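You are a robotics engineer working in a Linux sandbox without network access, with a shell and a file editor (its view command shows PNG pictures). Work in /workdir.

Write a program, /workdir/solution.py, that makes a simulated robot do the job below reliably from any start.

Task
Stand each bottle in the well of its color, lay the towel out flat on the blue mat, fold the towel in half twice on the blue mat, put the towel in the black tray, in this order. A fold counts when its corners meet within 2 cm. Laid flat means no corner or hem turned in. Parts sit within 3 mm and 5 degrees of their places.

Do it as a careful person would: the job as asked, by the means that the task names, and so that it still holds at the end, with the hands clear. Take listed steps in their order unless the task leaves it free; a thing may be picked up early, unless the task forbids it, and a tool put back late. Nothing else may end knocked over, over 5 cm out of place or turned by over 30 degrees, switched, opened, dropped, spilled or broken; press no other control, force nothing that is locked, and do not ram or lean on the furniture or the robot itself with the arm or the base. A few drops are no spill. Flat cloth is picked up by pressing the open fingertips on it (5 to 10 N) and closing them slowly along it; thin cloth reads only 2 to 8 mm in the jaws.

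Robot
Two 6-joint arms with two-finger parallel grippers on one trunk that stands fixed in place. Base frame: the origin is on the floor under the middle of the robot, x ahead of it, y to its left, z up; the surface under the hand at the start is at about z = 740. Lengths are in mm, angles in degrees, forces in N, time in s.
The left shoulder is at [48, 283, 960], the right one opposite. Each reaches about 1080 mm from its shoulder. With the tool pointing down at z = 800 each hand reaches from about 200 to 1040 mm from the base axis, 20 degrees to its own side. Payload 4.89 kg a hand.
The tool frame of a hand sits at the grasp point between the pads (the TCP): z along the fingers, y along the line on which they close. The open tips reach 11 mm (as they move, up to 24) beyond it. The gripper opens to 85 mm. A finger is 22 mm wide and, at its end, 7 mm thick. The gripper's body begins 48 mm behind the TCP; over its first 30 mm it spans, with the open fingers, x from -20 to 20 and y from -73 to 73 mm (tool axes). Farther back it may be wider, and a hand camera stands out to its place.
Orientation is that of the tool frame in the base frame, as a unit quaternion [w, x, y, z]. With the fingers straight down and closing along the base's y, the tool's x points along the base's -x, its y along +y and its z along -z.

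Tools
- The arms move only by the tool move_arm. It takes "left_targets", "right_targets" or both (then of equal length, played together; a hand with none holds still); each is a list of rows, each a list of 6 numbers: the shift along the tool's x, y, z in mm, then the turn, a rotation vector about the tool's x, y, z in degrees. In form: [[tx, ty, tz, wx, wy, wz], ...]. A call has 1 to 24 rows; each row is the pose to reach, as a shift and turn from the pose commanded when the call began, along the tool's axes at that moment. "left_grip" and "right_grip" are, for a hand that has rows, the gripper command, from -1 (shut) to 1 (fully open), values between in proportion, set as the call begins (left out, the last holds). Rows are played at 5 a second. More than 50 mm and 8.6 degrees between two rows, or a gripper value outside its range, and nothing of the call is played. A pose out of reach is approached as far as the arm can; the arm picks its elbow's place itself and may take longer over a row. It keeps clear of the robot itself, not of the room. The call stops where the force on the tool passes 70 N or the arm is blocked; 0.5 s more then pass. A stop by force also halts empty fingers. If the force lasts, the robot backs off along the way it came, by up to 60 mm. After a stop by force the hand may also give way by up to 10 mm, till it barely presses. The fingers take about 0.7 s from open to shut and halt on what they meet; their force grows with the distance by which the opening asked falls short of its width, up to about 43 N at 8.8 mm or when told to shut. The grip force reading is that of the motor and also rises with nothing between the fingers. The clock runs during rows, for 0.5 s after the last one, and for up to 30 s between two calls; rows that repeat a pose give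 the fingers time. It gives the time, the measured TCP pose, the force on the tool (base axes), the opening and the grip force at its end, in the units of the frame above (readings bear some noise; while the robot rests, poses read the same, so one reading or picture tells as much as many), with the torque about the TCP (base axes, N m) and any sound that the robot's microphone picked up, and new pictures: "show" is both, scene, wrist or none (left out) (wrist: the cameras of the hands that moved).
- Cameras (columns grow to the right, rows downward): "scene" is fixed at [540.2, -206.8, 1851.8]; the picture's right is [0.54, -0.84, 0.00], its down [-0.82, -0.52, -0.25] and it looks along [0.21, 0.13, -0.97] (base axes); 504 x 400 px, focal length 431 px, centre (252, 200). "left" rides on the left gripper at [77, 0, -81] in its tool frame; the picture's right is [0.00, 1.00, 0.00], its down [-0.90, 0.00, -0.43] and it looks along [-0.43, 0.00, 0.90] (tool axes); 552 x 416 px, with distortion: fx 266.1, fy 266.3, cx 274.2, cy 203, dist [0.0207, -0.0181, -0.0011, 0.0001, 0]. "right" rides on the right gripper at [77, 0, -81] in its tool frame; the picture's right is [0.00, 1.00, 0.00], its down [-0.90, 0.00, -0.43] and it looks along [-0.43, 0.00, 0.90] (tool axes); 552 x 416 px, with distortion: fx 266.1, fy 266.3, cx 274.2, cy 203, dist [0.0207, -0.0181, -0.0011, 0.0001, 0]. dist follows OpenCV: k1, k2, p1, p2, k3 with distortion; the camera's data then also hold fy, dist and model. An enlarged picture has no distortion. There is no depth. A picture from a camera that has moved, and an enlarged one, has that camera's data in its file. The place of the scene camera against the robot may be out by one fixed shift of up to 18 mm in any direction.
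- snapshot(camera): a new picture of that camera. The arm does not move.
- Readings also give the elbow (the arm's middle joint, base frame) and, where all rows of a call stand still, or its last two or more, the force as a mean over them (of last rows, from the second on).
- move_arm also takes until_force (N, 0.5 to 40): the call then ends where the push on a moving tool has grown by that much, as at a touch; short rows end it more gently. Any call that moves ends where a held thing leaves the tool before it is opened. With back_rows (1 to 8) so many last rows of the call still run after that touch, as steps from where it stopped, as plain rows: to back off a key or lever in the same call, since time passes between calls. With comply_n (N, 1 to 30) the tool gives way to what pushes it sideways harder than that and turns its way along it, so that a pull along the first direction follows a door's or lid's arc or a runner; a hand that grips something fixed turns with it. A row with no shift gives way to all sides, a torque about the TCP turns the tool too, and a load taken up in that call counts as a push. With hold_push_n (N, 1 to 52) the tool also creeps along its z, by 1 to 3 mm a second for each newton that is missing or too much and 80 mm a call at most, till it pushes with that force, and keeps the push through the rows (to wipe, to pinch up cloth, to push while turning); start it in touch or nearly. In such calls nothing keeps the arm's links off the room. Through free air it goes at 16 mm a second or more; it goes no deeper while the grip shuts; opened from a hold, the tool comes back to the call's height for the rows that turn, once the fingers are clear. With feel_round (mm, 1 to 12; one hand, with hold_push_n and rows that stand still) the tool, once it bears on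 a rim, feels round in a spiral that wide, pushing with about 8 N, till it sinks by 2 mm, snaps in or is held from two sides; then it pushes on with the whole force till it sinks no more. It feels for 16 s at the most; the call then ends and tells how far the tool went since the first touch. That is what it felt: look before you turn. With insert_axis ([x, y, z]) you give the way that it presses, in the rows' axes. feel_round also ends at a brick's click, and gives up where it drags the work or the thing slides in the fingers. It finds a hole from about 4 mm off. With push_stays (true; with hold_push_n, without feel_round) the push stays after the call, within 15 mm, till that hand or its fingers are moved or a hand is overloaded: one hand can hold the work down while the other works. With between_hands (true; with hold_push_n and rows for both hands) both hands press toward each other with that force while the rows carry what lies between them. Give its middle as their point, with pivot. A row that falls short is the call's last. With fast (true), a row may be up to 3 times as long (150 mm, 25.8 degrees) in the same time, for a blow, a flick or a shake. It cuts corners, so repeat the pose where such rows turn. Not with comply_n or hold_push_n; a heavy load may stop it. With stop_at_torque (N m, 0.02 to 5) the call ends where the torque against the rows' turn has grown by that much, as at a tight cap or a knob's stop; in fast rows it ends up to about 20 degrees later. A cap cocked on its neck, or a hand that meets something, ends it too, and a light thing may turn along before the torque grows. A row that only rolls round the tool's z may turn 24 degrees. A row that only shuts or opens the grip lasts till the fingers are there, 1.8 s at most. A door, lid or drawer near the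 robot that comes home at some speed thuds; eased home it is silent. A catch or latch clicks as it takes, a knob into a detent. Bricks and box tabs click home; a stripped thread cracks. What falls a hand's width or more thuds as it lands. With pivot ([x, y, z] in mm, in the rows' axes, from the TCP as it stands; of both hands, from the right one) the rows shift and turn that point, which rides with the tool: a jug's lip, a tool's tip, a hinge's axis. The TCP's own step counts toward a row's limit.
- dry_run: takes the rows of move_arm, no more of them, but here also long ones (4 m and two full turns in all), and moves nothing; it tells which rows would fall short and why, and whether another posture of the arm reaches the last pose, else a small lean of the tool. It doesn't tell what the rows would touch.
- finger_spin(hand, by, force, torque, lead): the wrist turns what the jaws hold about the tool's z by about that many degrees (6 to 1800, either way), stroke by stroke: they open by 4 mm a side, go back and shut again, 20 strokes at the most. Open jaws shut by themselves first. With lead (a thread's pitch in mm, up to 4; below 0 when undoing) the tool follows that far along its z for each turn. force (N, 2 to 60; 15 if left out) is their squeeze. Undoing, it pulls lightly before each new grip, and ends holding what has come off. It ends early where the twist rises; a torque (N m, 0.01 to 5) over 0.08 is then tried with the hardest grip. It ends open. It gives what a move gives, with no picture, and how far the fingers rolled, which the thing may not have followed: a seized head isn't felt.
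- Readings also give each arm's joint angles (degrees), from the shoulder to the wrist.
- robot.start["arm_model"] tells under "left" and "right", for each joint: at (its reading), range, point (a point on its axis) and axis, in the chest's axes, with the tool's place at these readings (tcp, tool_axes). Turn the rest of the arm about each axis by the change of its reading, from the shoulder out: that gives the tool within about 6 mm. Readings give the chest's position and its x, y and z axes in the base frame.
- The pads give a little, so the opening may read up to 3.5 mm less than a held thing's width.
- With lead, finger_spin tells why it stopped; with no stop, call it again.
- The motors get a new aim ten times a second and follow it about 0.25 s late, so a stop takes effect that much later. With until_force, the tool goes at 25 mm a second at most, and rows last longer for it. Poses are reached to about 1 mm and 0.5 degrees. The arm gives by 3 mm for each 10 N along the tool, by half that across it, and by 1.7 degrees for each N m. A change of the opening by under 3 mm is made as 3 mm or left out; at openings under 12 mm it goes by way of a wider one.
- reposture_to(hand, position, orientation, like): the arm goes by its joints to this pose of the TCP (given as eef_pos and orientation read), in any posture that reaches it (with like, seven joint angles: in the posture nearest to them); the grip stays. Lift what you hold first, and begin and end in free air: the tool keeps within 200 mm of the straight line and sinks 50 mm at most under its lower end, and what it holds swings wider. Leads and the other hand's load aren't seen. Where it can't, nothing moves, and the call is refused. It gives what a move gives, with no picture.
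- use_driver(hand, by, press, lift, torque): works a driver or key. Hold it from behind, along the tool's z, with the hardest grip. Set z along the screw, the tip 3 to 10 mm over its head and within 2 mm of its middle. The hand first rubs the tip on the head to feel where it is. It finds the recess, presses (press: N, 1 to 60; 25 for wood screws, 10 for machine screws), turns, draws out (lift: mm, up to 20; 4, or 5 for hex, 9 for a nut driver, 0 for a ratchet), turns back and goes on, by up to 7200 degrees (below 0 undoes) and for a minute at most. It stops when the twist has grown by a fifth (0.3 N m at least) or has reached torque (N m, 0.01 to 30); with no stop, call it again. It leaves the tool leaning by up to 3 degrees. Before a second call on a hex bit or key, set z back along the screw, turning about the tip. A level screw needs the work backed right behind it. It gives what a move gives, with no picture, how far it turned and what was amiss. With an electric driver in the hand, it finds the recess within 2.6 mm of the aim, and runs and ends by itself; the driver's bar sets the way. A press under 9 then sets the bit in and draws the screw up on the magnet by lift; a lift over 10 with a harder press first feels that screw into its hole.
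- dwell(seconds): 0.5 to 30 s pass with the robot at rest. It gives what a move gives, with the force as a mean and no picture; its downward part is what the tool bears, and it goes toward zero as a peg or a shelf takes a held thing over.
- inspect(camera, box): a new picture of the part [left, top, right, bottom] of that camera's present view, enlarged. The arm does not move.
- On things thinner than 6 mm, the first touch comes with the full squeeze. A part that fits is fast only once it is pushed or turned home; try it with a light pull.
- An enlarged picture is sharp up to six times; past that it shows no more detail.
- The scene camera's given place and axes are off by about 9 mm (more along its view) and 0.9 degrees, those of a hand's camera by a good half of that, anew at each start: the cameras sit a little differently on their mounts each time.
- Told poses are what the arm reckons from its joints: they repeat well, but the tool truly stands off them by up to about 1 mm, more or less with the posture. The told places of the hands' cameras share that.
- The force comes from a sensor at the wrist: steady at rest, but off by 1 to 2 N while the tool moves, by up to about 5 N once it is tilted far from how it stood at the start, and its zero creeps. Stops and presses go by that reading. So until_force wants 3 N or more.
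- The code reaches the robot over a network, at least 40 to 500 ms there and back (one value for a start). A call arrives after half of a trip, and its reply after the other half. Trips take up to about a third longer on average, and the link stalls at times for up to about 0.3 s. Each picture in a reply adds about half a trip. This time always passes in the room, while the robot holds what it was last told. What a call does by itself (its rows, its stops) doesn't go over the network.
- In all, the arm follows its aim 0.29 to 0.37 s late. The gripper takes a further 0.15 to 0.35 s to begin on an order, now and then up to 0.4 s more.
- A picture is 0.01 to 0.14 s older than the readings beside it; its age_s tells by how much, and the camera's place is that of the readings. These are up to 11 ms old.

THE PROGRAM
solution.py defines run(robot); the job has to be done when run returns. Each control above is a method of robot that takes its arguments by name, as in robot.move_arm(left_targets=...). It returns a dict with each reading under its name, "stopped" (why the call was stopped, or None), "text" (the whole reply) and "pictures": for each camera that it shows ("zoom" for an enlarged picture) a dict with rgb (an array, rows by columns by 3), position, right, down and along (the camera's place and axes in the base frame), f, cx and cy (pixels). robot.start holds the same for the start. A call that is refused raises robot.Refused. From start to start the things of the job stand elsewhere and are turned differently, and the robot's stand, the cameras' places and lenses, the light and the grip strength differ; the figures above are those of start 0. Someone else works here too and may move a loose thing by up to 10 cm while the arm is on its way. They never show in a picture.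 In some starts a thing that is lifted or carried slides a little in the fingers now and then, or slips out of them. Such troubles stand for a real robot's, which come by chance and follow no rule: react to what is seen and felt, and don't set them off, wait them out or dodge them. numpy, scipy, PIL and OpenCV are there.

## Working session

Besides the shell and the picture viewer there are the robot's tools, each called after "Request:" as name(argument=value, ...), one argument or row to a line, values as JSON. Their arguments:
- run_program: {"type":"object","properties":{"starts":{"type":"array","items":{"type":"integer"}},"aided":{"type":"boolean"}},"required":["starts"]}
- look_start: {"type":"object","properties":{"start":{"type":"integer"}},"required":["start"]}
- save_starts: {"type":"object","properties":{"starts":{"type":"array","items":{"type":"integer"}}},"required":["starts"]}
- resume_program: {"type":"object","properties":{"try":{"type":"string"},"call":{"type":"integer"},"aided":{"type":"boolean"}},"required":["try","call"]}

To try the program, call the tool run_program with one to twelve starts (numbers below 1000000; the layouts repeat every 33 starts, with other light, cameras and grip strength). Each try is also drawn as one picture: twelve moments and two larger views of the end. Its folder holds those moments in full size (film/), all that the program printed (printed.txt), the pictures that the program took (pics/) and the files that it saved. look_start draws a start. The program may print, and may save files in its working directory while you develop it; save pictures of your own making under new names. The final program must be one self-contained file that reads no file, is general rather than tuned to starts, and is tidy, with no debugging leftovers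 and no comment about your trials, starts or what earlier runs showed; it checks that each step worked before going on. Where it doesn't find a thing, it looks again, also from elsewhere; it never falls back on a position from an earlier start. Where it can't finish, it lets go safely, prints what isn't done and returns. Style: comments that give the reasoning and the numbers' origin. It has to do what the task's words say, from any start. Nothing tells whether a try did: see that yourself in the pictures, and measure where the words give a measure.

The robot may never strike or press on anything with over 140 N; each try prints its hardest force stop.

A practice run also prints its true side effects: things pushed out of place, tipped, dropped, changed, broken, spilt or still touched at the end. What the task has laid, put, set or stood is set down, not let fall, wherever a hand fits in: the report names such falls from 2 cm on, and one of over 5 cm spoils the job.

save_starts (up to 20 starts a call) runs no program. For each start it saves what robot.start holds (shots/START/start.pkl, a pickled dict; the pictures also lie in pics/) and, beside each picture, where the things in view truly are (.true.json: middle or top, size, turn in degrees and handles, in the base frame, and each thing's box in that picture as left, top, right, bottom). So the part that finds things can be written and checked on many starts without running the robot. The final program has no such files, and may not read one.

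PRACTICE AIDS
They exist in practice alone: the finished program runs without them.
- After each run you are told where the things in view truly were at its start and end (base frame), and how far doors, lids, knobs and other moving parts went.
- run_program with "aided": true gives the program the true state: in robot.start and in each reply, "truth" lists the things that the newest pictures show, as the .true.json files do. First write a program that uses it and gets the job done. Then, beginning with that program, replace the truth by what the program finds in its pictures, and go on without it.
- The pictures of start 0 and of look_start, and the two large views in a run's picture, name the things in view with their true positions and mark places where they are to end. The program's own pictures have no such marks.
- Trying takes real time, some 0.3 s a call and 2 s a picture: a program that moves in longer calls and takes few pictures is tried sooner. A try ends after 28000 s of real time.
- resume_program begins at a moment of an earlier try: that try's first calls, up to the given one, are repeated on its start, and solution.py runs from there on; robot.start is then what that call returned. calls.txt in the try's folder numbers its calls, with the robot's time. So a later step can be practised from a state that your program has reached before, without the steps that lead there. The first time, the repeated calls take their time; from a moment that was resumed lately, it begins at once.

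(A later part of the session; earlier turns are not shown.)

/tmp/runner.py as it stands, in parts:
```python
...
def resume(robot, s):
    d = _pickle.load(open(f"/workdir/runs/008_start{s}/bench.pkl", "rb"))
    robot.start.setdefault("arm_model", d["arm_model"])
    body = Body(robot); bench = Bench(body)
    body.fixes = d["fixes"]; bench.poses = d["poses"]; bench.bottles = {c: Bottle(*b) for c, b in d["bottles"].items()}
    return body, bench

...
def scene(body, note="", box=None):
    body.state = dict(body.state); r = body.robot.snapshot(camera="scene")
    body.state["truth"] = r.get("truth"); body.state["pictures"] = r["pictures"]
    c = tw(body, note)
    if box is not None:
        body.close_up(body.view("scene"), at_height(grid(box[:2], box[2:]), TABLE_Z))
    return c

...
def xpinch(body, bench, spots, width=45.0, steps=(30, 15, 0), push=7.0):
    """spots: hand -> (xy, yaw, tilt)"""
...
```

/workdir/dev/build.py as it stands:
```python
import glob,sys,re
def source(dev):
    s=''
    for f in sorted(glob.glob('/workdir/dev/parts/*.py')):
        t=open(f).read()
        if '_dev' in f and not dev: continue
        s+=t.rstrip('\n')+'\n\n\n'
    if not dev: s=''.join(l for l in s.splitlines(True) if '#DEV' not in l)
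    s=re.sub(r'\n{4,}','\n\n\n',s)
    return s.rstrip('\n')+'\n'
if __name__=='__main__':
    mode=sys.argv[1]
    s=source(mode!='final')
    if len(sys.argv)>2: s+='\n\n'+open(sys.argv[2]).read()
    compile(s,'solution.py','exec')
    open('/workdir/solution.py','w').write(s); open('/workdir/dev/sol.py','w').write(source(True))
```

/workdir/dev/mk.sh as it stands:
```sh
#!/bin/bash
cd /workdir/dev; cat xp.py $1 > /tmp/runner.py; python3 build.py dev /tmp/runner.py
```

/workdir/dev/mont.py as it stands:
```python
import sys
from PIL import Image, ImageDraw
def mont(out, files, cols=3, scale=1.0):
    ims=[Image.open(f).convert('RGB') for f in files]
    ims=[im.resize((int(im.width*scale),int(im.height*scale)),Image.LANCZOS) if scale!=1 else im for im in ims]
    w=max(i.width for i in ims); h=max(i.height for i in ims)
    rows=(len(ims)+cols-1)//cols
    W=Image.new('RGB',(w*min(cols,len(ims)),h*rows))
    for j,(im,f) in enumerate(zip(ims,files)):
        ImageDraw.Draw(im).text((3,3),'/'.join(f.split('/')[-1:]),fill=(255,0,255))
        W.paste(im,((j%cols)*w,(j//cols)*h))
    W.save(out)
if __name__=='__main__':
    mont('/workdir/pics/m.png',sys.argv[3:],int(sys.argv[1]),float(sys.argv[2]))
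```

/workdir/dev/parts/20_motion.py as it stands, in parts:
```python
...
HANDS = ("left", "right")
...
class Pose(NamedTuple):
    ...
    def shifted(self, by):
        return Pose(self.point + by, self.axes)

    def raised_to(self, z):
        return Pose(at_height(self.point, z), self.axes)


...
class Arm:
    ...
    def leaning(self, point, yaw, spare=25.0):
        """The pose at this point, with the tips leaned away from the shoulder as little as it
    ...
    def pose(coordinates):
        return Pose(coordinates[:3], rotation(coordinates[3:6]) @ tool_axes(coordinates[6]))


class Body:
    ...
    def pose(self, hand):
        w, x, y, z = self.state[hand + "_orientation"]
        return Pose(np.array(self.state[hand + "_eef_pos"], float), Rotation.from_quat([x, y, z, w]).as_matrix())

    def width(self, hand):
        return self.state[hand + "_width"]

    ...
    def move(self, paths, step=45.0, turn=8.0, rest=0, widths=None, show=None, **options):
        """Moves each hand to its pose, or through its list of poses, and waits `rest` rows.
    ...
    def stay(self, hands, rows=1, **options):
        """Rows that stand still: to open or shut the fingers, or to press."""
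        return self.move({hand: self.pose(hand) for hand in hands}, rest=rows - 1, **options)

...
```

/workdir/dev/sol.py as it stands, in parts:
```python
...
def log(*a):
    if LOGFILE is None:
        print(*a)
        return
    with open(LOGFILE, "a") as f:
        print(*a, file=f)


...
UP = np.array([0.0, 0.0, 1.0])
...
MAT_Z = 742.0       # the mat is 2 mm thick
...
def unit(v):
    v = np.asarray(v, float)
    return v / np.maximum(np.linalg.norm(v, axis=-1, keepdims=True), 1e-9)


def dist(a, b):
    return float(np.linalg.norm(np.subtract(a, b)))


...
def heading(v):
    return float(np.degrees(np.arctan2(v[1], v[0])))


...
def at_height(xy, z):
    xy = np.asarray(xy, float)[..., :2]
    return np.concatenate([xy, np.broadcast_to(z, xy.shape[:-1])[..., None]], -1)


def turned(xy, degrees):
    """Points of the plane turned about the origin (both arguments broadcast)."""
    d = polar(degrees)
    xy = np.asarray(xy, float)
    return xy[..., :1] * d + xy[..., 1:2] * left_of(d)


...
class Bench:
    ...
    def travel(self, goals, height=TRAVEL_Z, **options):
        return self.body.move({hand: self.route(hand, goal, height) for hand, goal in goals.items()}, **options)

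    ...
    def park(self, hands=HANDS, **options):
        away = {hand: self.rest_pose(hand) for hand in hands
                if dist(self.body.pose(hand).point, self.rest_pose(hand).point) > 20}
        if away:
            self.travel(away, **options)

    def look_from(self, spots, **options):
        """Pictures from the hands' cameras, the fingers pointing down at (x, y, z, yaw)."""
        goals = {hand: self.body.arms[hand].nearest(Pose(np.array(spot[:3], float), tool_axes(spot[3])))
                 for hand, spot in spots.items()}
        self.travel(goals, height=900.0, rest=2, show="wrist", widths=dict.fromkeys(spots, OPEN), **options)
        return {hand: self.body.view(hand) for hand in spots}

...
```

View /workdir/pics/m.png

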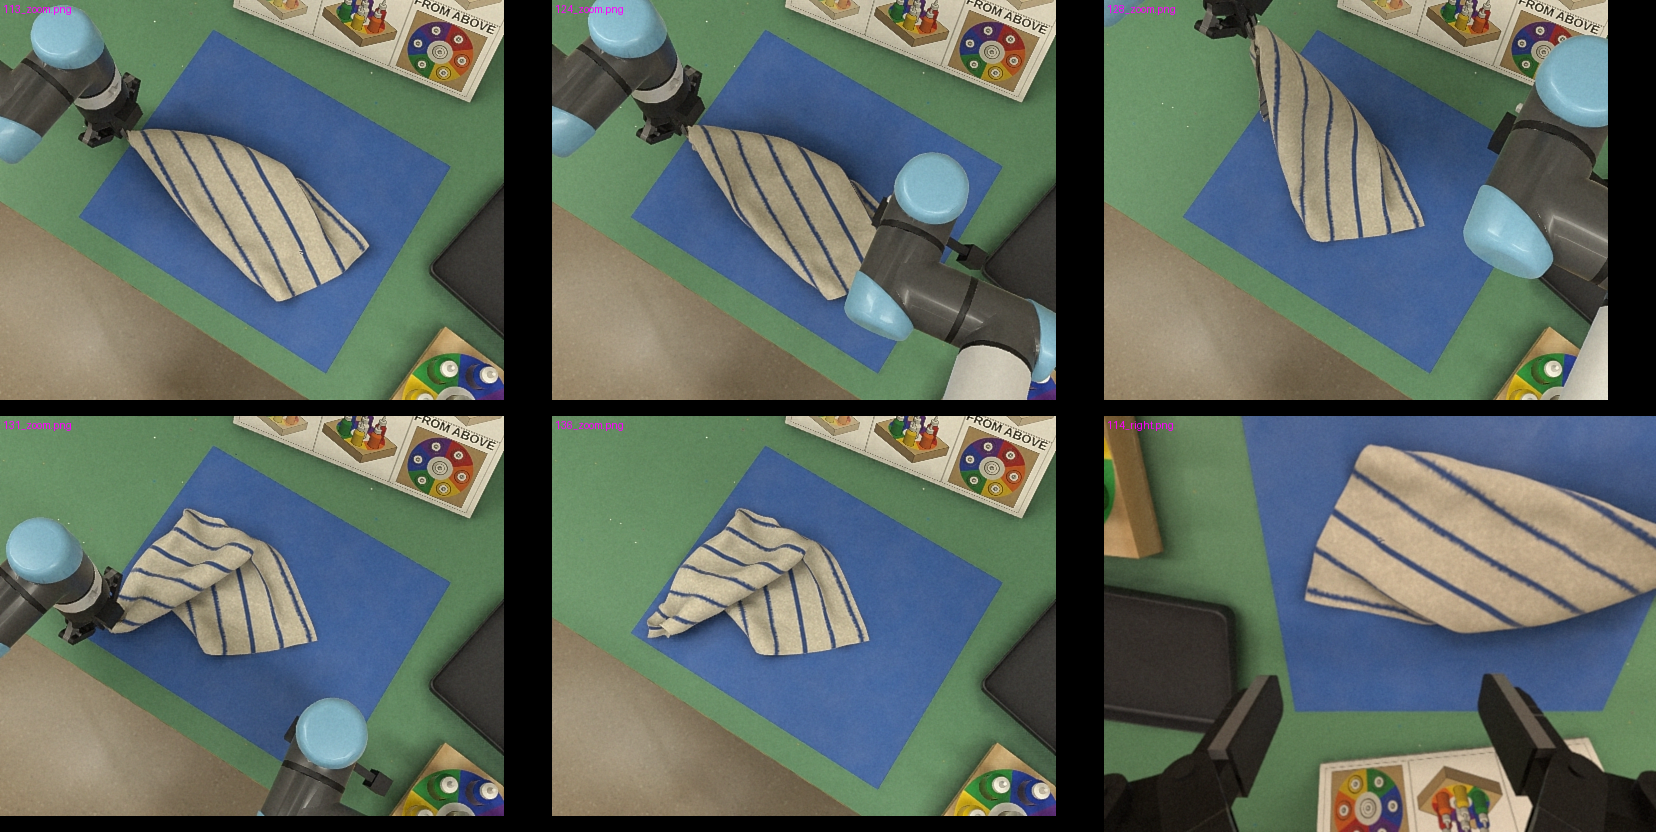

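```bash
cd /workdir; d=runs/010_start0; ls $d/pics | tail -32 | grep png; python3 - <<'E'
from PIL import Image
import glob
f=sorted(glob.glob('/workdir/runs/010_start0/pics/*zoom.png'))[-1]
Image.open(f).crop((80,120,230,240)).resize((552,416),Image.BICUBIC).save('/tmp/c.png')
E
python3 dev/mont.py 3 1 $(ls $d/pics/*right.png | tail -2) /tmp/c.png
```

```text
102_left.png
105_left.png
109_scene.png
112_scene.png
113_zoom.png
114_right.png
117_right.png
121_right.png
123_scene.png
124_zoom.png
127_scene.png
128_zoom.png
130_scene.png
131_zoom.png
135_scene.png
136_zoom.png
```

View /workdir/pics/m.png

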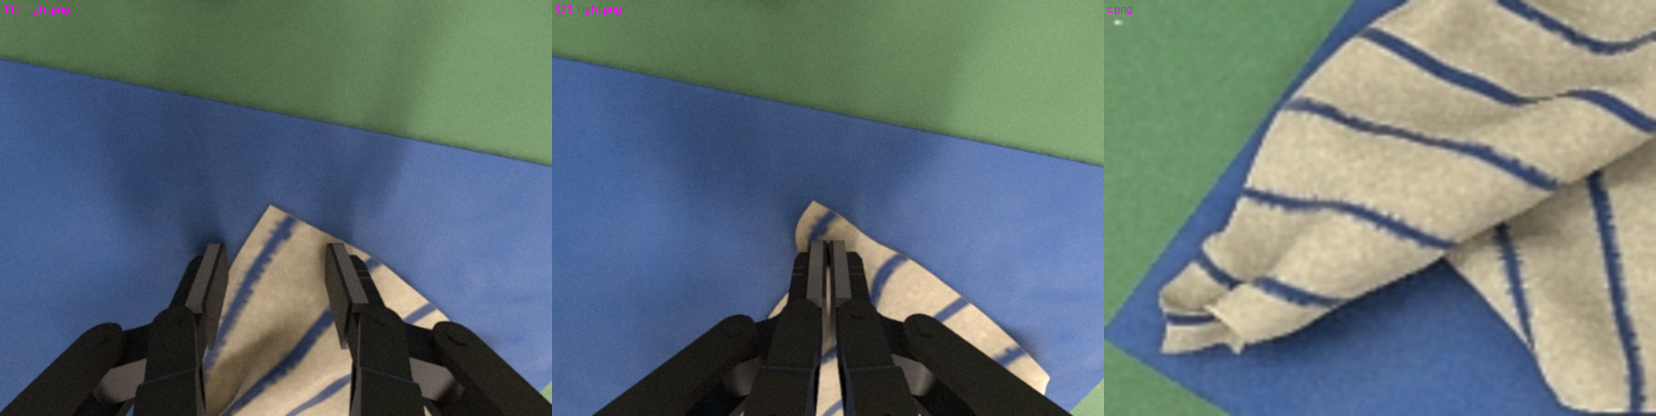

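```bash
cd /workdir; sed -n 72,90p runs/010_start0/calls.txt | tr '\n' ';'; cat > dev/r1.py <<'E'
def run(robot):
    body, bench = resume(robot, 0)
    L, R = body.arms["left"], body.arms["right"]
    mx, my, _ = bench.poses["mat"]
    box = [600, 1020, my - 260, my + 300]
    P = lambda *p: np.array(p, float)
    c, mid = scene(body, "start")
    d = unit((mid - c[1])[:2]); d = turned(d, 15)
    xpinch(body, bench, {"right": (c[1][:2] + 30 * d, heading(d), 0)}, width=55, steps=(40, 25, 12, 0))
    x = 850
    body.move({"left": [L.leaning(P(770, my + 180, 900), -90), L.leaning(P(x, my + 170, 1020), -90)], "right": [R.leaning(P(770, my - 170, 900), 90), R.leaning(P(x, my - 170, 1020), 90)]}, step=30, rest=3)
    scene(body, "two", box)
    if body.width("right") < 1: return
    body.move({"left": L.leaning(P(x, my + 200, 1020), -90), "right": R.leaning(P(x, my - 200, 1020), 90)}, step=5, until_force=4.0)
    log("span", dist(body.pose("left").point, body.pose("right").point))
    scene(body, "stretched", box)
    h = dist(body.pose("left").point, body.pose("right").point) / 2 - 5
    body.move({k: [A.leaning(P(x, my + s * h, z), -90 * s) for x, z in ((860, 960), (740, 830), (660, 778))] for k, A, s in (("left", L, 1), ("right", R, -1))}, step=25, rest=2)
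    scene(body, "triangle", box)
    body.stay(HANDS, widths=dict.fromkeys(HANDS, 40))
    body.move({k: body.pose(k).raised_to(880) for k in HANDS}, step=20)
    bench.park(rest=2)
    scene(body, "released", box)
E
dev/mk.sh r1.py
```

```text
72 217.0 s move_arm;73 217.5 s snapshot;74 221.4 s move_arm;75 222.8 s move_arm;76 224.6 s move_arm;77 226.3 s move_arm;78 228.1 s move_arm;79 230.2 s move_arm;80 236.2 s move_arm;81 237.6 s move_arm;82 237.9 s snapshot;83 243.8 s move_arm;84 245.0 s move_arm;85 245.2 s snapshot;86 245.7 s inspect;87 251.2 s move_arm;88 256.4 s move_arm;89 257.8 s move_arm;90 259.6 s move_arm;
```

Request:
resume_program(
  try="010_start0",
  call=87,
  aided=true,
)

```text
start 0: the program ran to its end; ended at 296 s after 22 calls; force stops 0; side effects: none; picture: runs/011_start0/film.png
truly, at the start (base frame, mm): color wheel caddy middle [679.0, -420.0, 758.0], turned 174.0 degrees; white squeeze bottle middle [763.0, 25.0, 798.0], turned 161.0 degrees; red squeeze bottle middle [891.0, -103.0, 798.0], turned -124.0 degrees; orange squeeze bottle middle [690.0, -121.0, 798.0], turned 110.0 degrees; yellow squeeze bottle middle [929.0, 96.0, 798.0], turned 71.0 degrees; green squeeze bottle middle [799.0, 85.0, 798.0], turned 108.0 degrees; blue squeeze bottle middle [785.0, -202.0, 798.0], turned -51.0 degrees; purple squeeze bottle middle [769.0, -78.0, 798.0], turned 33.0 degrees; towel middle [829.0, 377.0, 761.0], its own corners [[791.0, 335.0, 741.0], [929.0, 346.0, 754.0], [869.0, 404.0, 753.0], [686.0, 426.0, 741.0]], 27% lying open; blue mat top [815.0, -15.0, 742.0], turned -90.0 degrees; linen tray top [910.0, -429.0, 744.0], turned -101.0 degrees
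truly, at the end (base frame, mm): color wheel caddy middle [679.0, -420.0, 758.0], turned 174.0 degrees; white squeeze bottle middle [680.0, -420.0, 804.0], turned 161.0 degrees; red squeeze bottle middle [647.0, -464.0, 804.0], turned -64.0 degrees; orange squeeze bottle middle [624.0, -414.0, 804.0], turned 115.0 degrees; yellow squeeze bottle middle [657.0, -370.0, 804.0], turned -28.0 degrees; green squeeze bottle middle [712.0, -376.0, 804.0], turned 88.0 degrees; blue squeeze bottle middle [734.0, -425.0, 804.0], turned -52.0 degrees; purple squeeze bottle middle [702.0, -470.0, 804.0], turned -12.0 degrees; towel middle [720.0, -16.0, 750.0], its own corners [[868.0, -89.0, 744.0], [644.0, -243.0, 760.0], [869.0, 63.0, 743.0], [639.0, 191.0, 747.0]], 54% lying open; blue mat top [815.0, -15.0, 742.0], turned -90.0 degrees; linen tray top [910.0, -429.0, 744.0], turned -101.0 degrees
```

```bash
cd /workdir; d=$(ls -d runs/* | tail -1); cat $d/log.txt | grep -v view| cut -c1-220; python3 dev/mont.py 3 1 $(ls $d/pics/*zoom.png | tail -4) $(ls $d/pics/*right.png | tail -2)
```

```text
TRUTH start [[775, -102, 743], [819, -197, 768], [757, 18, 743], [773, 244, 766]] 0.46 787.0
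  [257.2s/128] R[ 806.7 -169.6  802.2] e[0.9 0.5 0.6] F[-0.3  0.3  0.8] w54.8 {'right_grip': 0.29} 
  [258.6s/133] R[ 805.6 -170.4  766.7] e[-0.2 -0.3  0.1] F[ 0.  -0.1  0.4] w54.8  
  [260.4s/141] R[ 805.8 -170.4  763.7] e[ 0.2  0.  -3. ] F[-2.5 -0.5  8.2] w55.1 {'hold_push_n': 7.0} 
  [262.3s/148] R[ 805.7 -170.5  766.3] e[-0.1 -0.1  2.6] F[ 0.5 -1.3  7.7] w40.9 {'hold_push_n': 7.0, 'right_grip': -0.06} 
  [264.3s/156] R[ 805.7 -170.3  767.7] e[0.  0.2 1.4] F[-2.3 -0.3  7.4] w25.2 {'hold_push_n': 7.0, 'right_grip': -0.41} 
  [266.1s/163] R[ 806.1 -170.   768.2] e[0.4 0.3 0.5] F[-1.6 -0.3  7.6] w13.3 {'hold_push_n': 7.0, 'right_grip': -0.72} 
  [272.1s/186] R[ 806.  -170.2  768.2] e[-0.1 -0.2  0. ] F[0.2 1.  6.9] w3.5 {'hold_push_n': 7.0, 'right_grip': -1.0} 
  [276.0s/206] L[ 849.8  155.9 1019.5] e[-0.2  0.3 -0.5] F[-0.1 -0.1 -0.6] w2.3 R[ 850.7 -183.3 1014.7] e[ 0.7  1.1 -5.3] F[-0.5  0.2  0.1] w2.3  
TRUTH two [[856, -89, 776], [848, -217, 1010], [841, 77, 771], [850, 175, 1001]] 0.25 1019.0
  [279.5s/224] L[ 850.6  185.4 1019.8] e[ 0.6 -0.2 -0.2] F[-0.2 -0.7  0.1] w2.3 R[ 850.3 -214.4 1020.3] e[ 0.3 -0.   0.3] F[ 0.2  0.9 -0.1] w2.3 {'until_force': 4.0} 
span 399.80042521238016
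TRUTH stretched [[848, -87, 794], [847, -248, 1015], [850, 62, 787], [851, 204, 1002]] 0.2 1020.0
  [285.0s/251] L[659.8 179.9 778.6] e[-0.2 -0.6  0.6] F[ 0.5 -0.4 -0.1] w2.3 R[ 660.8 -210.1  777.5] e[ 0.8 -0.8 -0.5] F[0.6 0.4 0.8] w2.3  
TRUTH triangle [[868, -89, 744], [657, -243, 773], [869, 63, 743], [660, 199, 760]] 0.52 786.0
  [287.6s/263] L[659.8 179.9 778.6] e[0. 0. 0.] F[ 0.4 -0.2 -0.3] w40.3 R[ 660.9 -210.1  777.5] e[0.1 0.  0. ] F[0.3 0.1 0.4] w40.3 {'left_grip': -0.06, 'right_grip': -0.06} 
  [290.0s/267] L[659.5 179.9 879.8] e[-0.3  0.  -0.2] F[-0.1  0.3 -0.8] w40.3 R[ 660.6 -210.1  879.7] e[-0.3  0.  -0.3] F[ 0.   0.5 -0.1] w40.3  
  [294.6s/272] L[ 470.5  519.7 1001.4] e[ 0.5 -0.3  1.4] F[ 0.1  0.  -0.1] w40.3 R[ 470.1 -520.4  999.2] e[ 0.1 -0.4 -0.8] F[0.  0.7 0.5] w40.3  
TRUTH released [[868, -89, 744], [644, -243, 760], [869, 63, 743], [639, 191, 747]] 0.54 779.0
```

View /workdir/pics/m.png

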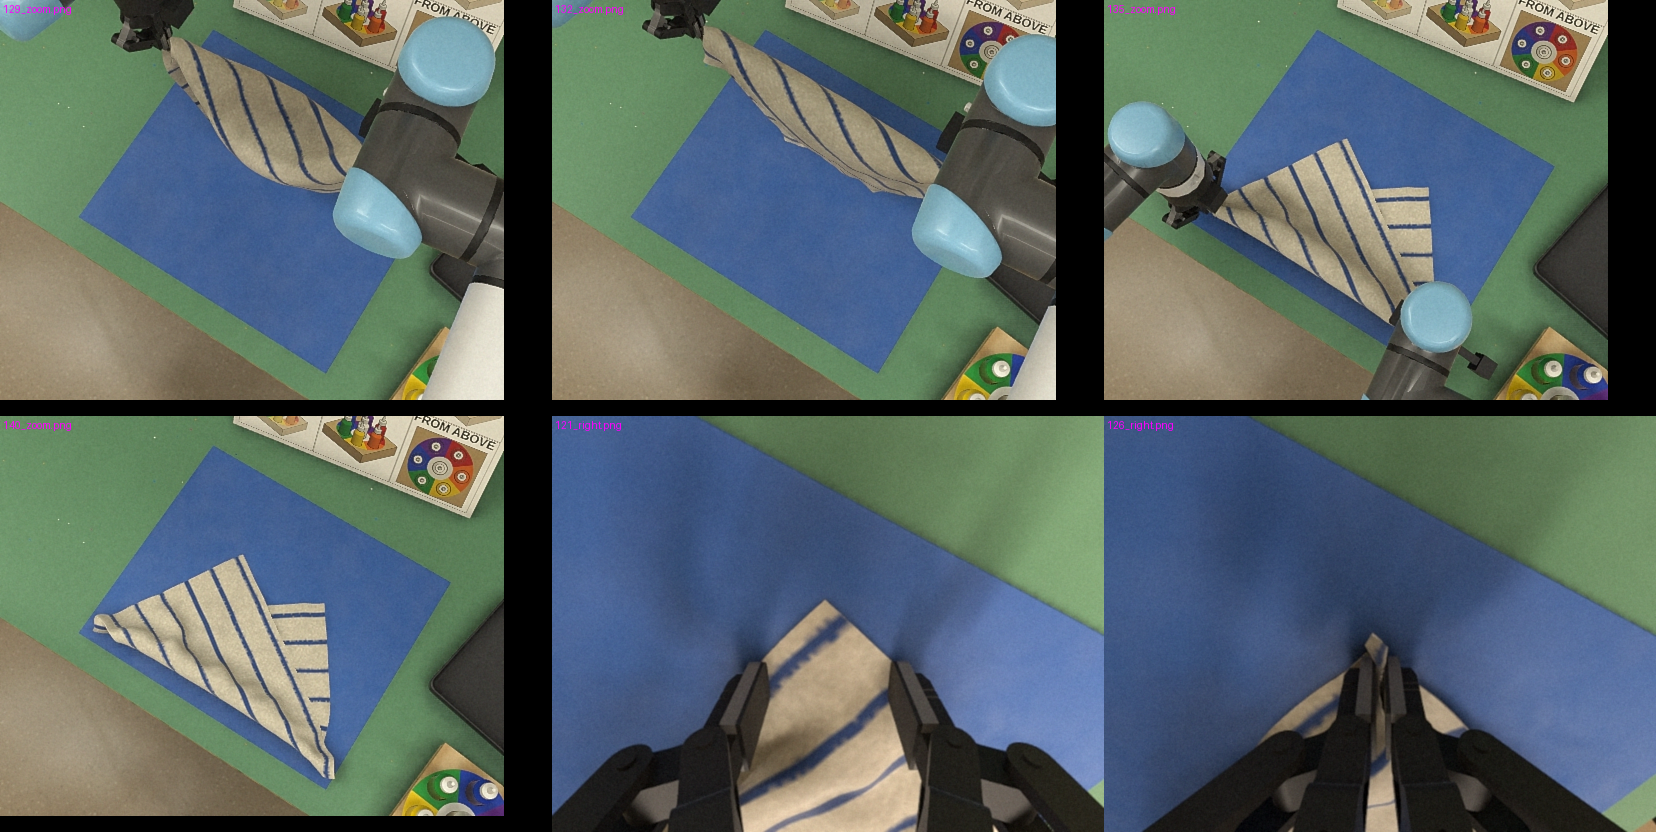

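```bash
cd /workdir; sed -n 96,106p runs/011_start0/calls.txt | tr '\n' ';'; cat > dev/r1.py <<'E'
def run(robot):
    body, bench = resume(robot, 0)
    L, R = body.arms["left"], body.arms["right"]
    mx, my, _ = bench.poses["mat"]
    box = [600, 1020, my - 260, my + 300]
    P = lambda *p: np.array(p, float)
    c, mid = scene(body, "start")
    body.stay(["left"], widths={"left": 55})
    d = unit(unit((c[3] - c[2])[:2]) + unit((c[1] - c[2])[:2]))
    xpinch(body, bench, {"left": (c[2][:2] + 30 * d, heading(-d), 0)}, width=55, steps=(40, 25, 12, 0))
    # lift: right has corner 1, left corner 2
    x = 850
    body.move({"left": [L.leaning(P(840, my + 90, 880), 40), L.leaning(P(x, my + 145, 1070), 45)], "right": [R.leaning(P(690, my - 180, 880), 110), R.leaning(P(x, my - 145, 1070), 135)]}, step=30, rest=3)
    scene(body, "two", box)
    body.move({"left": L.leaning(P(x, my + 180, 1070), 45), "right": R.leaning(P(x, my - 180, 1070), 135)}, step=5, until_force=3.0)
    log("span", dist(body.pose("left").point, body.pose("right").point))
    scene(body, "stretched", box)
    h = dist(body.pose("left").point, body.pose("right").point) / 2 - 4
    body.move({k: [A.leaning(P(x, my + s * h, z), yaw) for x, z in ((900, 1050), (890, 1000), (780, 860), (700, 790), (670, 775))] for k, A, s, yaw in (("left", L, 1, 45), ("right", R, -1, 135))}, step=25, rest=2)
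    scene(body, "flat", box)
    body.stay(HANDS, widths=dict.fromkeys(HANDS, 55))
    body.move({k: body.pose(k).raised_to(880) for k in HANDS}, step=20)
    bench.park(rest=2)
    scene(body, "released", box)
E
dev/mk.sh r1.py
```

```text
96 276.0 s move_arm;97 276.3 s snapshot;98 276.7 s inspect;99 279.5 s move_arm;100 279.8 s snapshot;101 280.2 s inspect;102 285.0 s move_arm;103 285.2 s snapshot;104 285.7 s inspect;105 287.6 s move_arm;106 290.0 s move_arm;
```

Request:
resume_program(
  try="011_start0",
  call=102,
  aided=true,
)

```text
start 0: the program ran to its end; ended at 334 s after 23 calls; force stops 0; side effects: none; picture: runs/012_start0/film.png
truly, at the start (base frame, mm): color wheel caddy middle [679.0, -420.0, 758.0], turned 174.0 degrees; white squeeze bottle middle [763.0, 25.0, 798.0], turned 161.0 degrees; red squeeze bottle middle [891.0, -103.0, 798.0], turned -124.0 degrees; orange squeeze bottle middle [690.0, -121.0, 798.0], turned 110.0 degrees; yellow squeeze bottle middle [929.0, 96.0, 798.0], turned 71.0 degrees; green squeeze bottle middle [799.0, 85.0, 798.0], turned 108.0 degrees; blue squeeze bottle middle [785.0, -202.0, 798.0], turned -51.0 degrees; purple squeeze bottle middle [769.0, -78.0, 798.0], turned 33.0 degrees; towel middle [829.0, 377.0, 761.0], its own corners [[791.0, 335.0, 741.0], [929.0, 346.0, 754.0], [869.0, 404.0, 753.0], [686.0, 426.0, 741.0]], 27% lying open; blue mat top [815.0, -15.0, 742.0], turned -90.0 degrees; linen tray top [910.0, -429.0, 744.0], turned -101.0 degrees
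truly, at the end (base frame, mm): color wheel caddy middle [679.0, -420.0, 758.0], turned 174.0 degrees; white squeeze bottle middle [680.0, -420.0, 804.0], turned 161.0 degrees; red squeeze bottle middle [647.0, -464.0, 804.0], turned -64.0 degrees; orange squeeze bottle middle [624.0, -414.0, 804.0], turned 115.0 degrees; yellow squeeze bottle middle [657.0, -370.0, 804.0], turned -28.0 degrees; green squeeze bottle middle [712.0, -376.0, 804.0], turned 88.0 degrees; blue squeeze bottle middle [734.0, -425.0, 804.0], turned -52.0 degrees; purple squeeze bottle middle [702.0, -470.0, 804.0], turned -12.0 degrees; towel middle [748.0, -26.0, 749.0], its own corners [[877.0, -216.0, 745.0], [674.0, -207.0, 761.0], [701.0, 165.0, 748.0], [846.0, 154.0, 745.0]], 67% lying open; blue mat top [815.0, -15.0, 742.0], turned -90.0 degrees; linen tray top [910.0, -429.0, 744.0], turned -101.0 degrees
```

```bash
cd /workdir; d=$(ls -d runs/* | tail -1); cat $d/log.txt | grep -v view| cut -c1-220; python3 dev/mont.py 3 1 $(ls $d/pics/*zoom.png | tail -4) $(ls $d/pics/*left.png | tail -2)
```

```text
TRUTH start [[868, -89, 744], [657, -243, 773], [869, 63, 743], [660, 199, 760]] 0.52 786.0
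  [287.4s/171] L[660.  180.  778.6] e[0.1 0.  0. ] F[ 0.2  0.1 -0.3] w55.1 {'left_grip': 0.29} 
  [292.2s/190] L[838.7  56.1 799.7] e[-0.9 -1.1 -1.9] F[0.3 0.3 0.4] w55.1 {'left_grip': 0.29} 
  [293.6s/195] L[839.8  57.9 767.2] e[0.2 0.7 0.6] F[-0.4  1.1 -0.4] w55.1  
  [295.4s/204] L[839.8  57.5 762.7] e[ 0.  -0.4 -4.5] F[-2.3  0.9  8.7] w55.7 {'hold_push_n': 7.0} 
  [297.4s/211] L[840.4  57.2 765.3] e[ 0.6 -0.3  2.6] F[1.4 0.8 8.4] w40.3 {'hold_push_n': 7.0, 'left_grip': -0.06} 
  [300.0s/222] L[840.5  57.5 766.5] e[0.1 0.3 1.2] F[-0.8  0.3  7.1] w25.2 {'hold_push_n': 7.0, 'left_grip': -0.41} 
  [301.8s/230] L[840.3  57.4 766.9] e[-0.2 -0.1  0.4] F[-0.8 -0.9  6.1] w12.5 {'hold_push_n': 7.0, 'left_grip': -0.72} 
  [307.8s/258] L[840.1  57.1 766.7] e[-0.2 -0.3 -0.2] F[-2.9  1.3  8.2] w3.5 {'hold_push_n': 7.0, 'left_grip': -1.0} 
  [312.3s/281] L[ 850.8  130.  1065.7] e[ 0.8 -0.6 -4.3] F[-0.3  0.5 -0.3] w3.5 R[ 850.5 -159.6 1069.3] e[ 0.5 -0.2 -0.7] F[-0.3 -0.2 -0.5] w2.3  
TRUTH two [[849, -214, 822], [872, -185, 1066], [871, 151, 1042], [830, 157, 809]] 0.22 1066.0
  [315.4s/295] L[ 849.8  147.5 1068.2] e[ -0.2 -18.1  -1.8] F[-0.4 -2.  -0.2] w3.5 R[ 849.7 -176.7 1069.7] e[-0.3 17.7 -0.3] F[ 0.3  2.  -0.2] w2.3 {'until_force': 3.0} ["stopped in row 7 (left hand): the force on the to
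span 324.2034854840398
TRUTH stretched [[852, -214, 818], [873, -202, 1067], [870, 169, 1045], [822, 161, 809]] 0.18 1067.0
  [322.0s/327] L[671.4 146.  774.3] e[ 1.4  2.3 -0.7] F[ 0.7 -0.8  0.3] w3.5 R[ 671.6 -172.8  776.5] e[ 1.6 -0.3  1.5] F[2.  1.1 2.9] w2.3  
TRUTH flat [[877, -218, 747], [695, -198, 772], [690, 168, 750], [846, 154, 745]] 0.68 772.0
  [324.9s/340] L[671.1 146.2 774.1] e[-0.3  0.2 -0.2] F[-0.2  0.4  0. ] w55.7 R[ 671.  -173.2  774.7] e[-0.6 -0.4 -1.8] F[0.2 0.2 0. ] w55.1 {'left_grip': 0.29, 'right_grip': 0.29} 
  [327.3s/345] L[670.6 146.2 880. ] e[-0.5  0.   0. ] F[-0.4  0.4 -0.4] w55.7 R[ 671.2 -173.   880.4] e[0.2 0.2 0.4] F[-0.1  0.3 -0.4] w55.1  
  [332.9s/351] L[ 469.7  518.4 1001.6] e[-0.3 -1.6  1.6] F[-0.1  0.2  0.1] w55.7 R[ 471.6 -520.6 1000.2] e[ 1.6 -0.6  0.2] F[ 0.   0.8 -0.2] w55.1  
TRUTH released [[877, -216, 745], [674, -207, 761], [701, 165, 748], [846, 154, 745]] 0.67 778.0
```

View /workdir/pics/m.png

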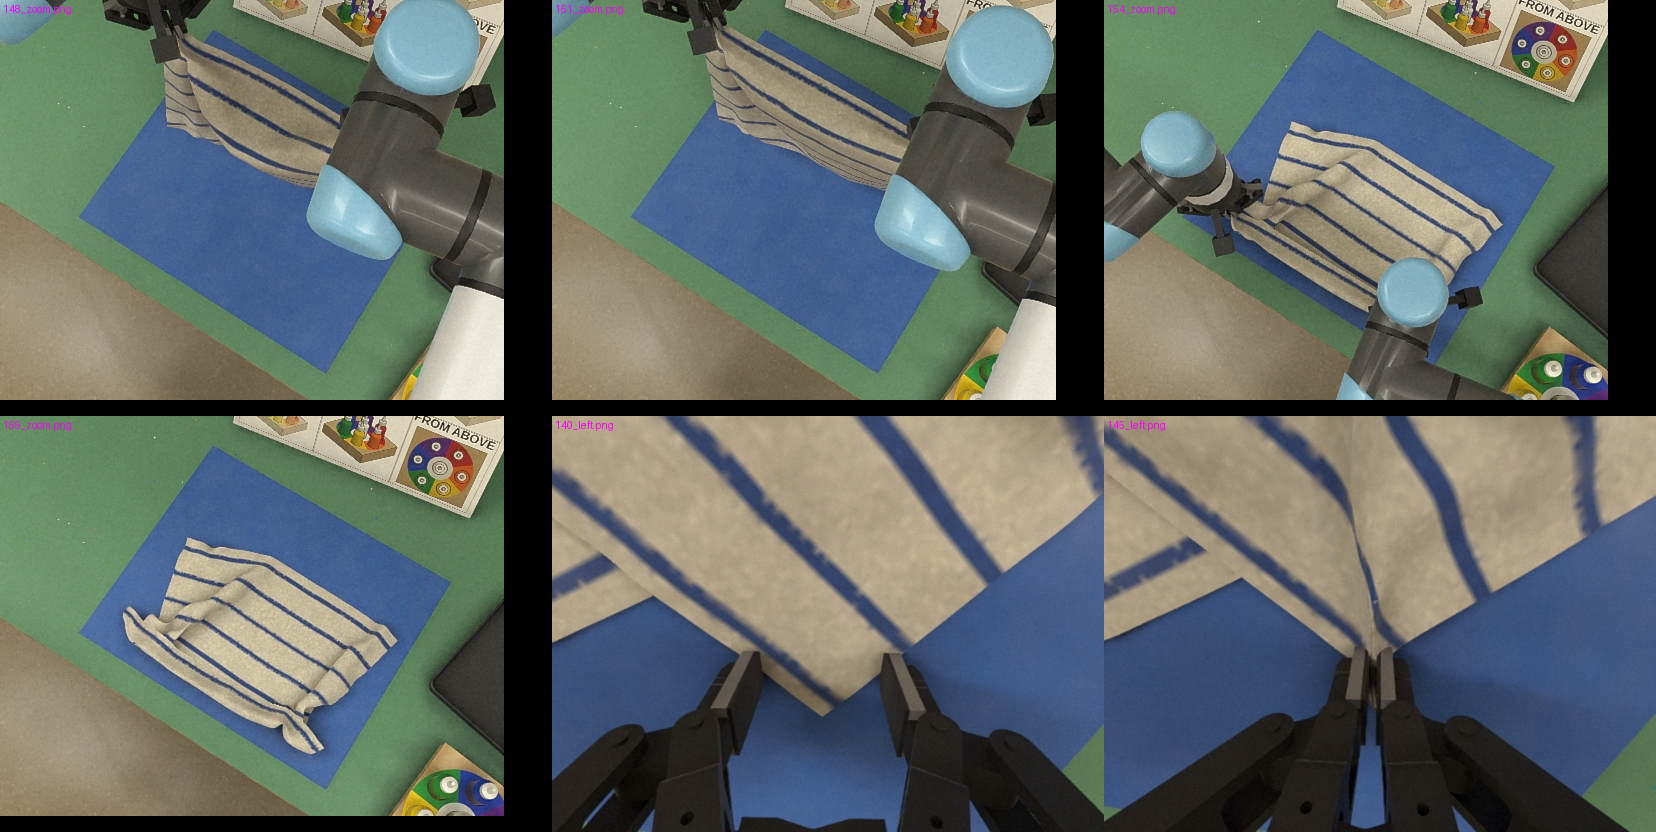

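```bash
cd /workdir; sed -n 103,120p runs/012_start0/calls.txt | tr '\n' ';'; cat >> dev/xp.py <<'E'

def unpinch(body, hands, steps=(14, 28, 42, 56), push=4.0):
    body.stay(hands, rows=3, hold_push_n=push)
    for w in steps:
        body.stay(hands, rows=1, hold_push_n=push, widths=dict.fromkeys(hands, w))
    body.move({k: body.pose(k).shifted(UP * 70) for k in hands}, step=20, rest=1, show="wrist")
P = lambda *p: np.array(p, float)
E
cat > dev/r1.py <<'E'
def run(robot):
    body, bench = resume(robot, 0)
    L, R = body.arms["left"], body.arms["right"]
    mx, my, _ = bench.poses["mat"]
    box = [600, 1020, my - 260, my + 300]
    h = dist(body.pose("left").point, body.pose("right").point) / 2 - 3
    body.move({k: [A.leaning(P(x, my + s * h, z), yaw, 12) for x, z in ((630, 1060), (640, 1000), (790, 860), (870, 800), (905, 772))] for k, A, s, yaw in (("left", L, 1, 45), ("right", R, -1, 135))}, step=25, rest=2)
    scene(body, "flat", box)
    unpinch(body, HANDS)
    bench.park(rest=2)
    scene(body, "released", box)
    bench.look_from({"left": (mx - 20, my, 1000, 0)})
E
dev/mk.sh r1.py
```

```text
103 285.2 s snapshot;104 287.4 s move_arm;105 292.2 s move_arm;106 293.6 s move_arm;107 295.4 s move_arm;108 297.4 s move_arm;109 300.0 s move_arm;110 301.8 s move_arm;111 307.8 s move_arm;112 312.3 s move_arm;113 312.6 s snapshot;114 313.1 s inspect;115 315.4 s move_arm;116 315.6 s snapshot;117 316.1 s inspect;118 322.0 s move_arm;119 322.3 s snapshot;120 322.8 s inspect;
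```

Request:
resume_program(
  try="012_start0",
  call=115,
  aided=true,
)

```text
start 0: the program ran to its end; ended at 347 s after 14 calls; force stops 0; side effects: none; picture: runs/013_start0/film.png
truly, at the start (base frame, mm): color wheel caddy middle [679.0, -420.0, 758.0], turned 174.0 degrees; white squeeze bottle middle [763.0, 25.0, 798.0], turned 161.0 degrees; red squeeze bottle middle [891.0, -103.0, 798.0], turned -124.0 degrees; orange squeeze bottle middle [690.0, -121.0, 798.0], turned 110.0 degrees; yellow squeeze bottle middle [929.0, 96.0, 798.0], turned 71.0 degrees; green squeeze bottle middle [799.0, 85.0, 798.0], turned 108.0 degrees; blue squeeze bottle middle [785.0, -202.0, 798.0], turned -51.0 degrees; purple squeeze bottle middle [769.0, -78.0, 798.0], turned 33.0 degrees; towel middle [829.0, 377.0, 761.0], its own corners [[791.0, 335.0, 741.0], [929.0, 346.0, 754.0], [869.0, 404.0, 753.0], [686.0, 426.0, 741.0]], 27% lying open; blue mat top [815.0, -15.0, 742.0], turned -90.0 degrees; linen tray top [910.0, -429.0, 744.0], turned -101.0 degrees
truly, at the end (base frame, mm): color wheel caddy middle [679.0, -420.0, 758.0], turned 174.0 degrees; white squeeze bottle middle [680.0, -420.0, 804.0], turned 161.0 degrees; red squeeze bottle middle [647.0, -464.0, 804.0], turned -64.0 degrees; orange squeeze bottle middle [624.0, -414.0, 804.0], turned 115.0 degrees; yellow squeeze bottle middle [657.0, -370.0, 804.0], turned -28.0 degrees; green squeeze bottle middle [712.0, -376.0, 804.0], turned 88.0 degrees; blue squeeze bottle middle [734.0, -425.0, 804.0], turned -52.0 degrees; purple squeeze bottle middle [702.0, -470.0, 804.0], turned -12.0 degrees; towel middle [785.0, -22.0, 746.0], its own corners [[663.0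, -224.0, 743.0], [935.0, -202.0, 743.0], [929.0, 167.0, 743.0], [651.0, 170.0, 743.0]], 87% lying open; blue mat top [815.0, -15.0, 742.0], turned -90.0 degrees; linen tray top [910.0, -429.0, 744.0], turned -101.0 degrees; leaflet middle [1180.0, 8.0, 873.0], turned -82.0 degrees
```

```bash
cd /workdir; d=$(ls -d runs/* | tail -1); cat $d/log.txt | grep -v view| cut -c1-220; python3 dev/mont.py 3 1 $(ls $d/pics/*zoom.png | tail -2) $(ls $d/pics/*left.png | tail -2) $(ls $d/pics/*right.png | tail -1)
```

```text
  [321.1s/111] L[850.8 146.2 814.3] e[-54.2   1.4  42.3] F[-0.4 -0.6 -0.3] w3.5 R[ 850.8 -173.9  814.4] e[-54.2  -0.3  42.4] F[-0.5  1.2  0.1] w2.3  
  [323.3s/117] L[905.4 146.4 771.7] e[ 0.4  1.6 -0.3] F[-0.2 -0.7 -0.6] w3.5 R[ 906.3 -173.6  771.4] e[ 1.3 -0.  -0.6] F[-0.7  1.3  0.5] w2.3  
TRUTH flat [[663, -224, 743], [930, -198, 767], [924, 168, 748], [650, 170, 743]] 0.84 770.0
  [325.8s/127] L[905.8 146.4 767.1] e[ 0.4  0.  -4.6] F[-1.8 -1.7  3.1] w3.5 R[ 906.  -173.5  768.3] e[-0.3  0.1 -3.1] F[-0.9  1.1  2.6] w2.3 {'hold_push_n': 4.0} 
  [327.4s/132] L[905.8 146.8 767.2] e[0.  0.4 0.1] F[-0.1 -0.7  2.6] w14.5 R[ 905.8 -173.8  768.1] e[-0.2 -0.3 -0.2] F[-0.6  0.2  2.8] w13.9 {'hold_push_n': 4.0, 'left_grip': -0.67, 'right_grip': -0.67} 
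  [329.0s/137] L[905.5 147.  766.5] e[-0.3  0.2 -0.7] F[-0.7  1.   3.6] w28.4 R[ 905.8 -173.8  767.6] e[ 0.   0.  -0.5] F[-0.9 -0.2  3.7] w28.1 {'hold_push_n': 4.0, 'left_grip': -0.34, 'right_grip': -0.34} 
  [330.6s/141] L[905.5 146.9 765.2] e[ 0.  -0.1 -1.3] F[-0.7  1.   1.5] w42.0 R[ 905.4 -173.8  766.3] e[-0.4  0.  -1.3] F[-0.6 -0.1  1.9] w42.0 {'hold_push_n': 4.0, 'left_grip': -0.01, 'right_grip': -0.01} 
  [332.1s/145] L[904.9 147.  762.8] e[-0.6  0.1 -2.4] F[-0.1  0.3  0.8] w56.3 R[ 905.4 -173.7  764.2] e[ 0.   0.1 -2.1] F[-0.2  0.   0.6] w56.0 {'hold_push_n': 4.0, 'left_grip': 0.32, 'right_grip': 0.32} 
  [334.3s/150] L[905.1 146.8 832.2] e[ 0.2 -0.2 -0.6] F[-0.1  0.3 -0.1] w56.0 R[ 905.7 -174.3  833.8] e[ 0.3 -0.6 -0.4] F[ 0.   0.6 -0.4] w56.0  
  [340.4s/156] L[470.5 521.1 996.4] e[ 0.5  1.1 -3.6] F[ 1.  -0.2 -0.5] w56.0 R[ 470.1 -519.  1001. ] e[0.1 1.  1. ] F[0.  0.9 0. ] w56.0  
TRUTH released [[663, -224, 743], [935, -202, 743], [929, 167, 743], [651, 170, 743]] 0.87 767.0
  [346.7s/164] L[790.9 -13.2 999.6] e[-1.2 -0.1 -0.4] F[-0.6  0.3 -0.7] w85.3 {'left_grip': 1.0} 
```

View /workdir/pics/m.png

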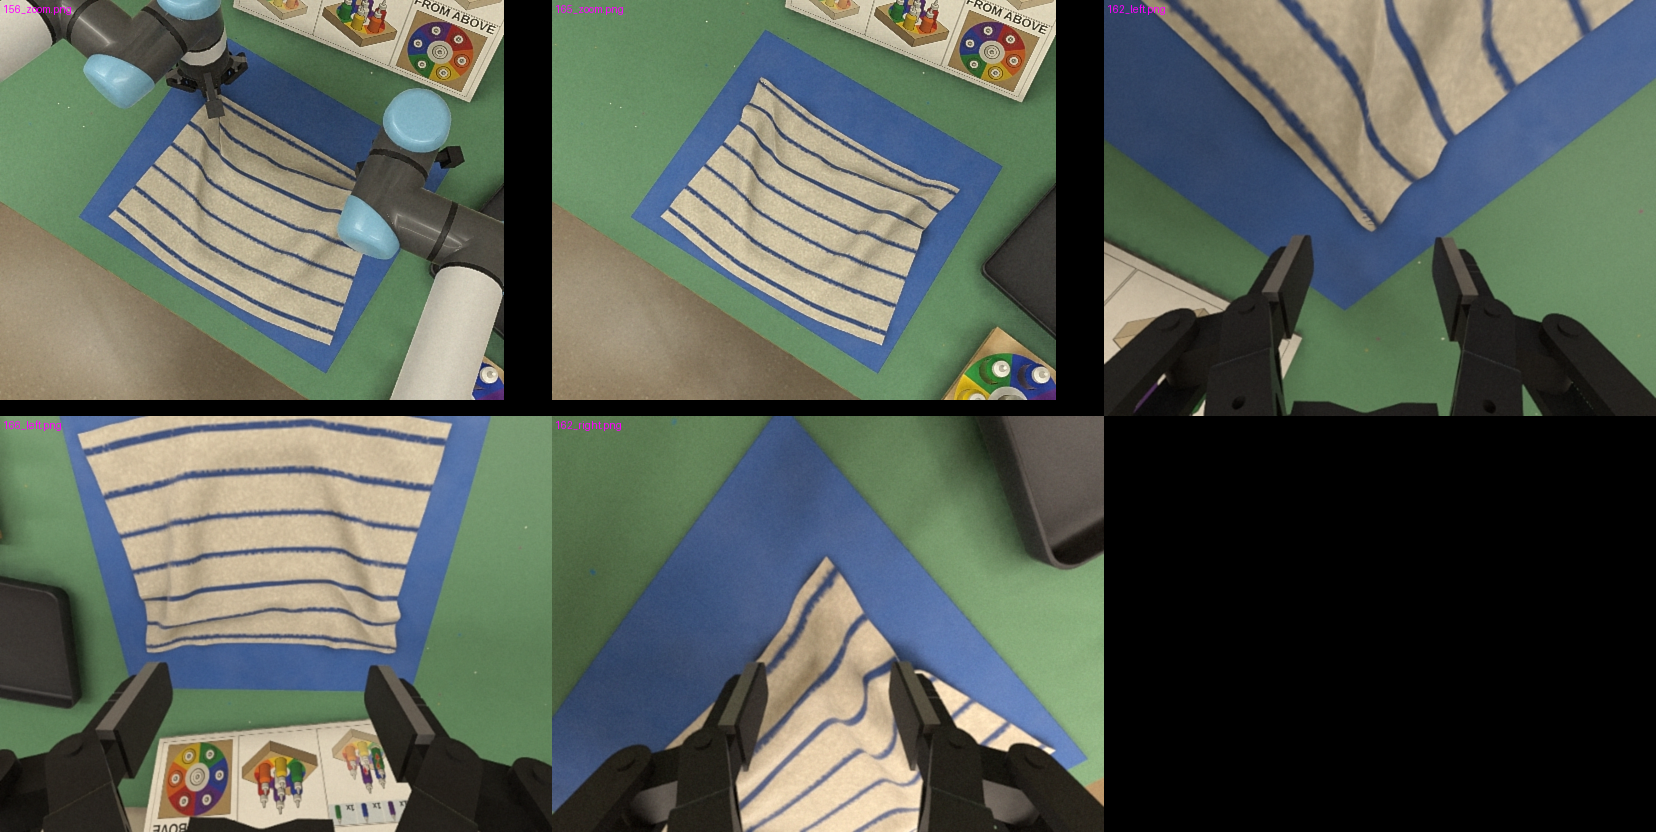

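```bash
cd /workdir; tail -3 runs/013_start0/calls.txt | tr '\n' ';'; cat >> dev/xp.py <<'E'

def wipe(body, bench, strokes, push=4.0, width=0.0):
    """strokes: hand -> (xy, shift, yaw)"""
    down = {h: body.arms[h].leaning(at_height(xy, MAT_Z + 26), yaw, 15) for h, (xy, sh, yaw) in strokes.items()}
    bench.travel({h: p.shifted(UP * 25) for h, p in down.items()}, height=850.0, widths=dict.fromkeys(strokes, width))
    body.move({h: p.shifted(UP * 3) for h, p in down.items()}, step=20)
    body.stay(list(strokes), rows=3, hold_push_n=push)
    body.move({h: body.pose(h).shifted(at_height(sh, 0.0)) for h, (xy, sh, yaw) in strokes.items()}, step=6, hold_push_n=push)
    body.move({h: body.pose(h).shifted(UP * 50) for h in strokes}, step=25)
E
cat > dev/r1.py <<'E'
def run(robot):
    body, bench = resume(robot, 0)
    L, R = body.arms["left"], body.arms["right"]
    mx, my, _ = bench.poses["mat"]
    box = [600, 1020, my - 260, my + 300]
    c, mid = scene(body, "start")
    wipe(body, bench, {"left": (c[2][:2] + [-18, -18], [25, 22], 0), "right": (c[1][:2] + [-18, 18], [25, -22], 0)})
    bench.park(rest=2)
    c, mid = scene(body, "wiped", box)
    far, near = (c[1] + c[2])[:2] / 2, (c[0] + c[3])[:2] / 2
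    d = unit(far - near); yaw = heading(d)
    xpinch(body, bench, {"left": (far - 14 * d, yaw, 25), "right": (near + 14 * d, yaw, 25)}, width=45, steps=(30, 15, 0))
    p = {k: body.pose(k) for k in HANDS}
    body.move({k: [p[k].shifted(P(0, 0, 100)), p[k].shifted(P(0, -90, 215))] for k in HANDS}, step=25, rest=3)
    scene(body, "lifted", box)
    body.move({k: [p[k].shifted(P(0, -75, 170)), p[k].shifted(P(0, 20, 70)), p[k].shifted(P(0, 100, 8))] for k in HANDS}, step=20, rest=2)
    scene(body, "down", box)
    body.stay(HANDS, widths=dict.fromkeys(HANDS, 25))
    body.move({k: body.pose(k).shifted(P(0, 25, 70)) for k in HANDS}, step=20, rest=1, show="wrist")
    bench.park(rest=2)
    scene(body, "released", box)
E
dev/mk.sh r1.py; cat > dev/show.sh <<'E'
#!/bin/bash
# show.sh nzoom nleft nright
cd /workdir; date; d=$(ls -d runs/* | tail -1); echo $d; grep -v '^  view' $d/log.txt | sed -e 's/ e\[[^]]*\]//g' -e "s/'left_grip.*}/}/; s/'right_grip.*}/}/; s/'hold_push_n'/hp/" | cut -c1-200
python3 dev/mont.py 3 1 $(ls $d/pics/*zoom.png | tail -$1) $(ls $d/pics/*left.png | tail -$2) $(ls $d/pics/*right.png | tail -$3)
E
chmod +x dev/show.sh
```

```text
127 340.7 s snapshot;128 341.2 s inspect;129 346.7 s move_arm;
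```

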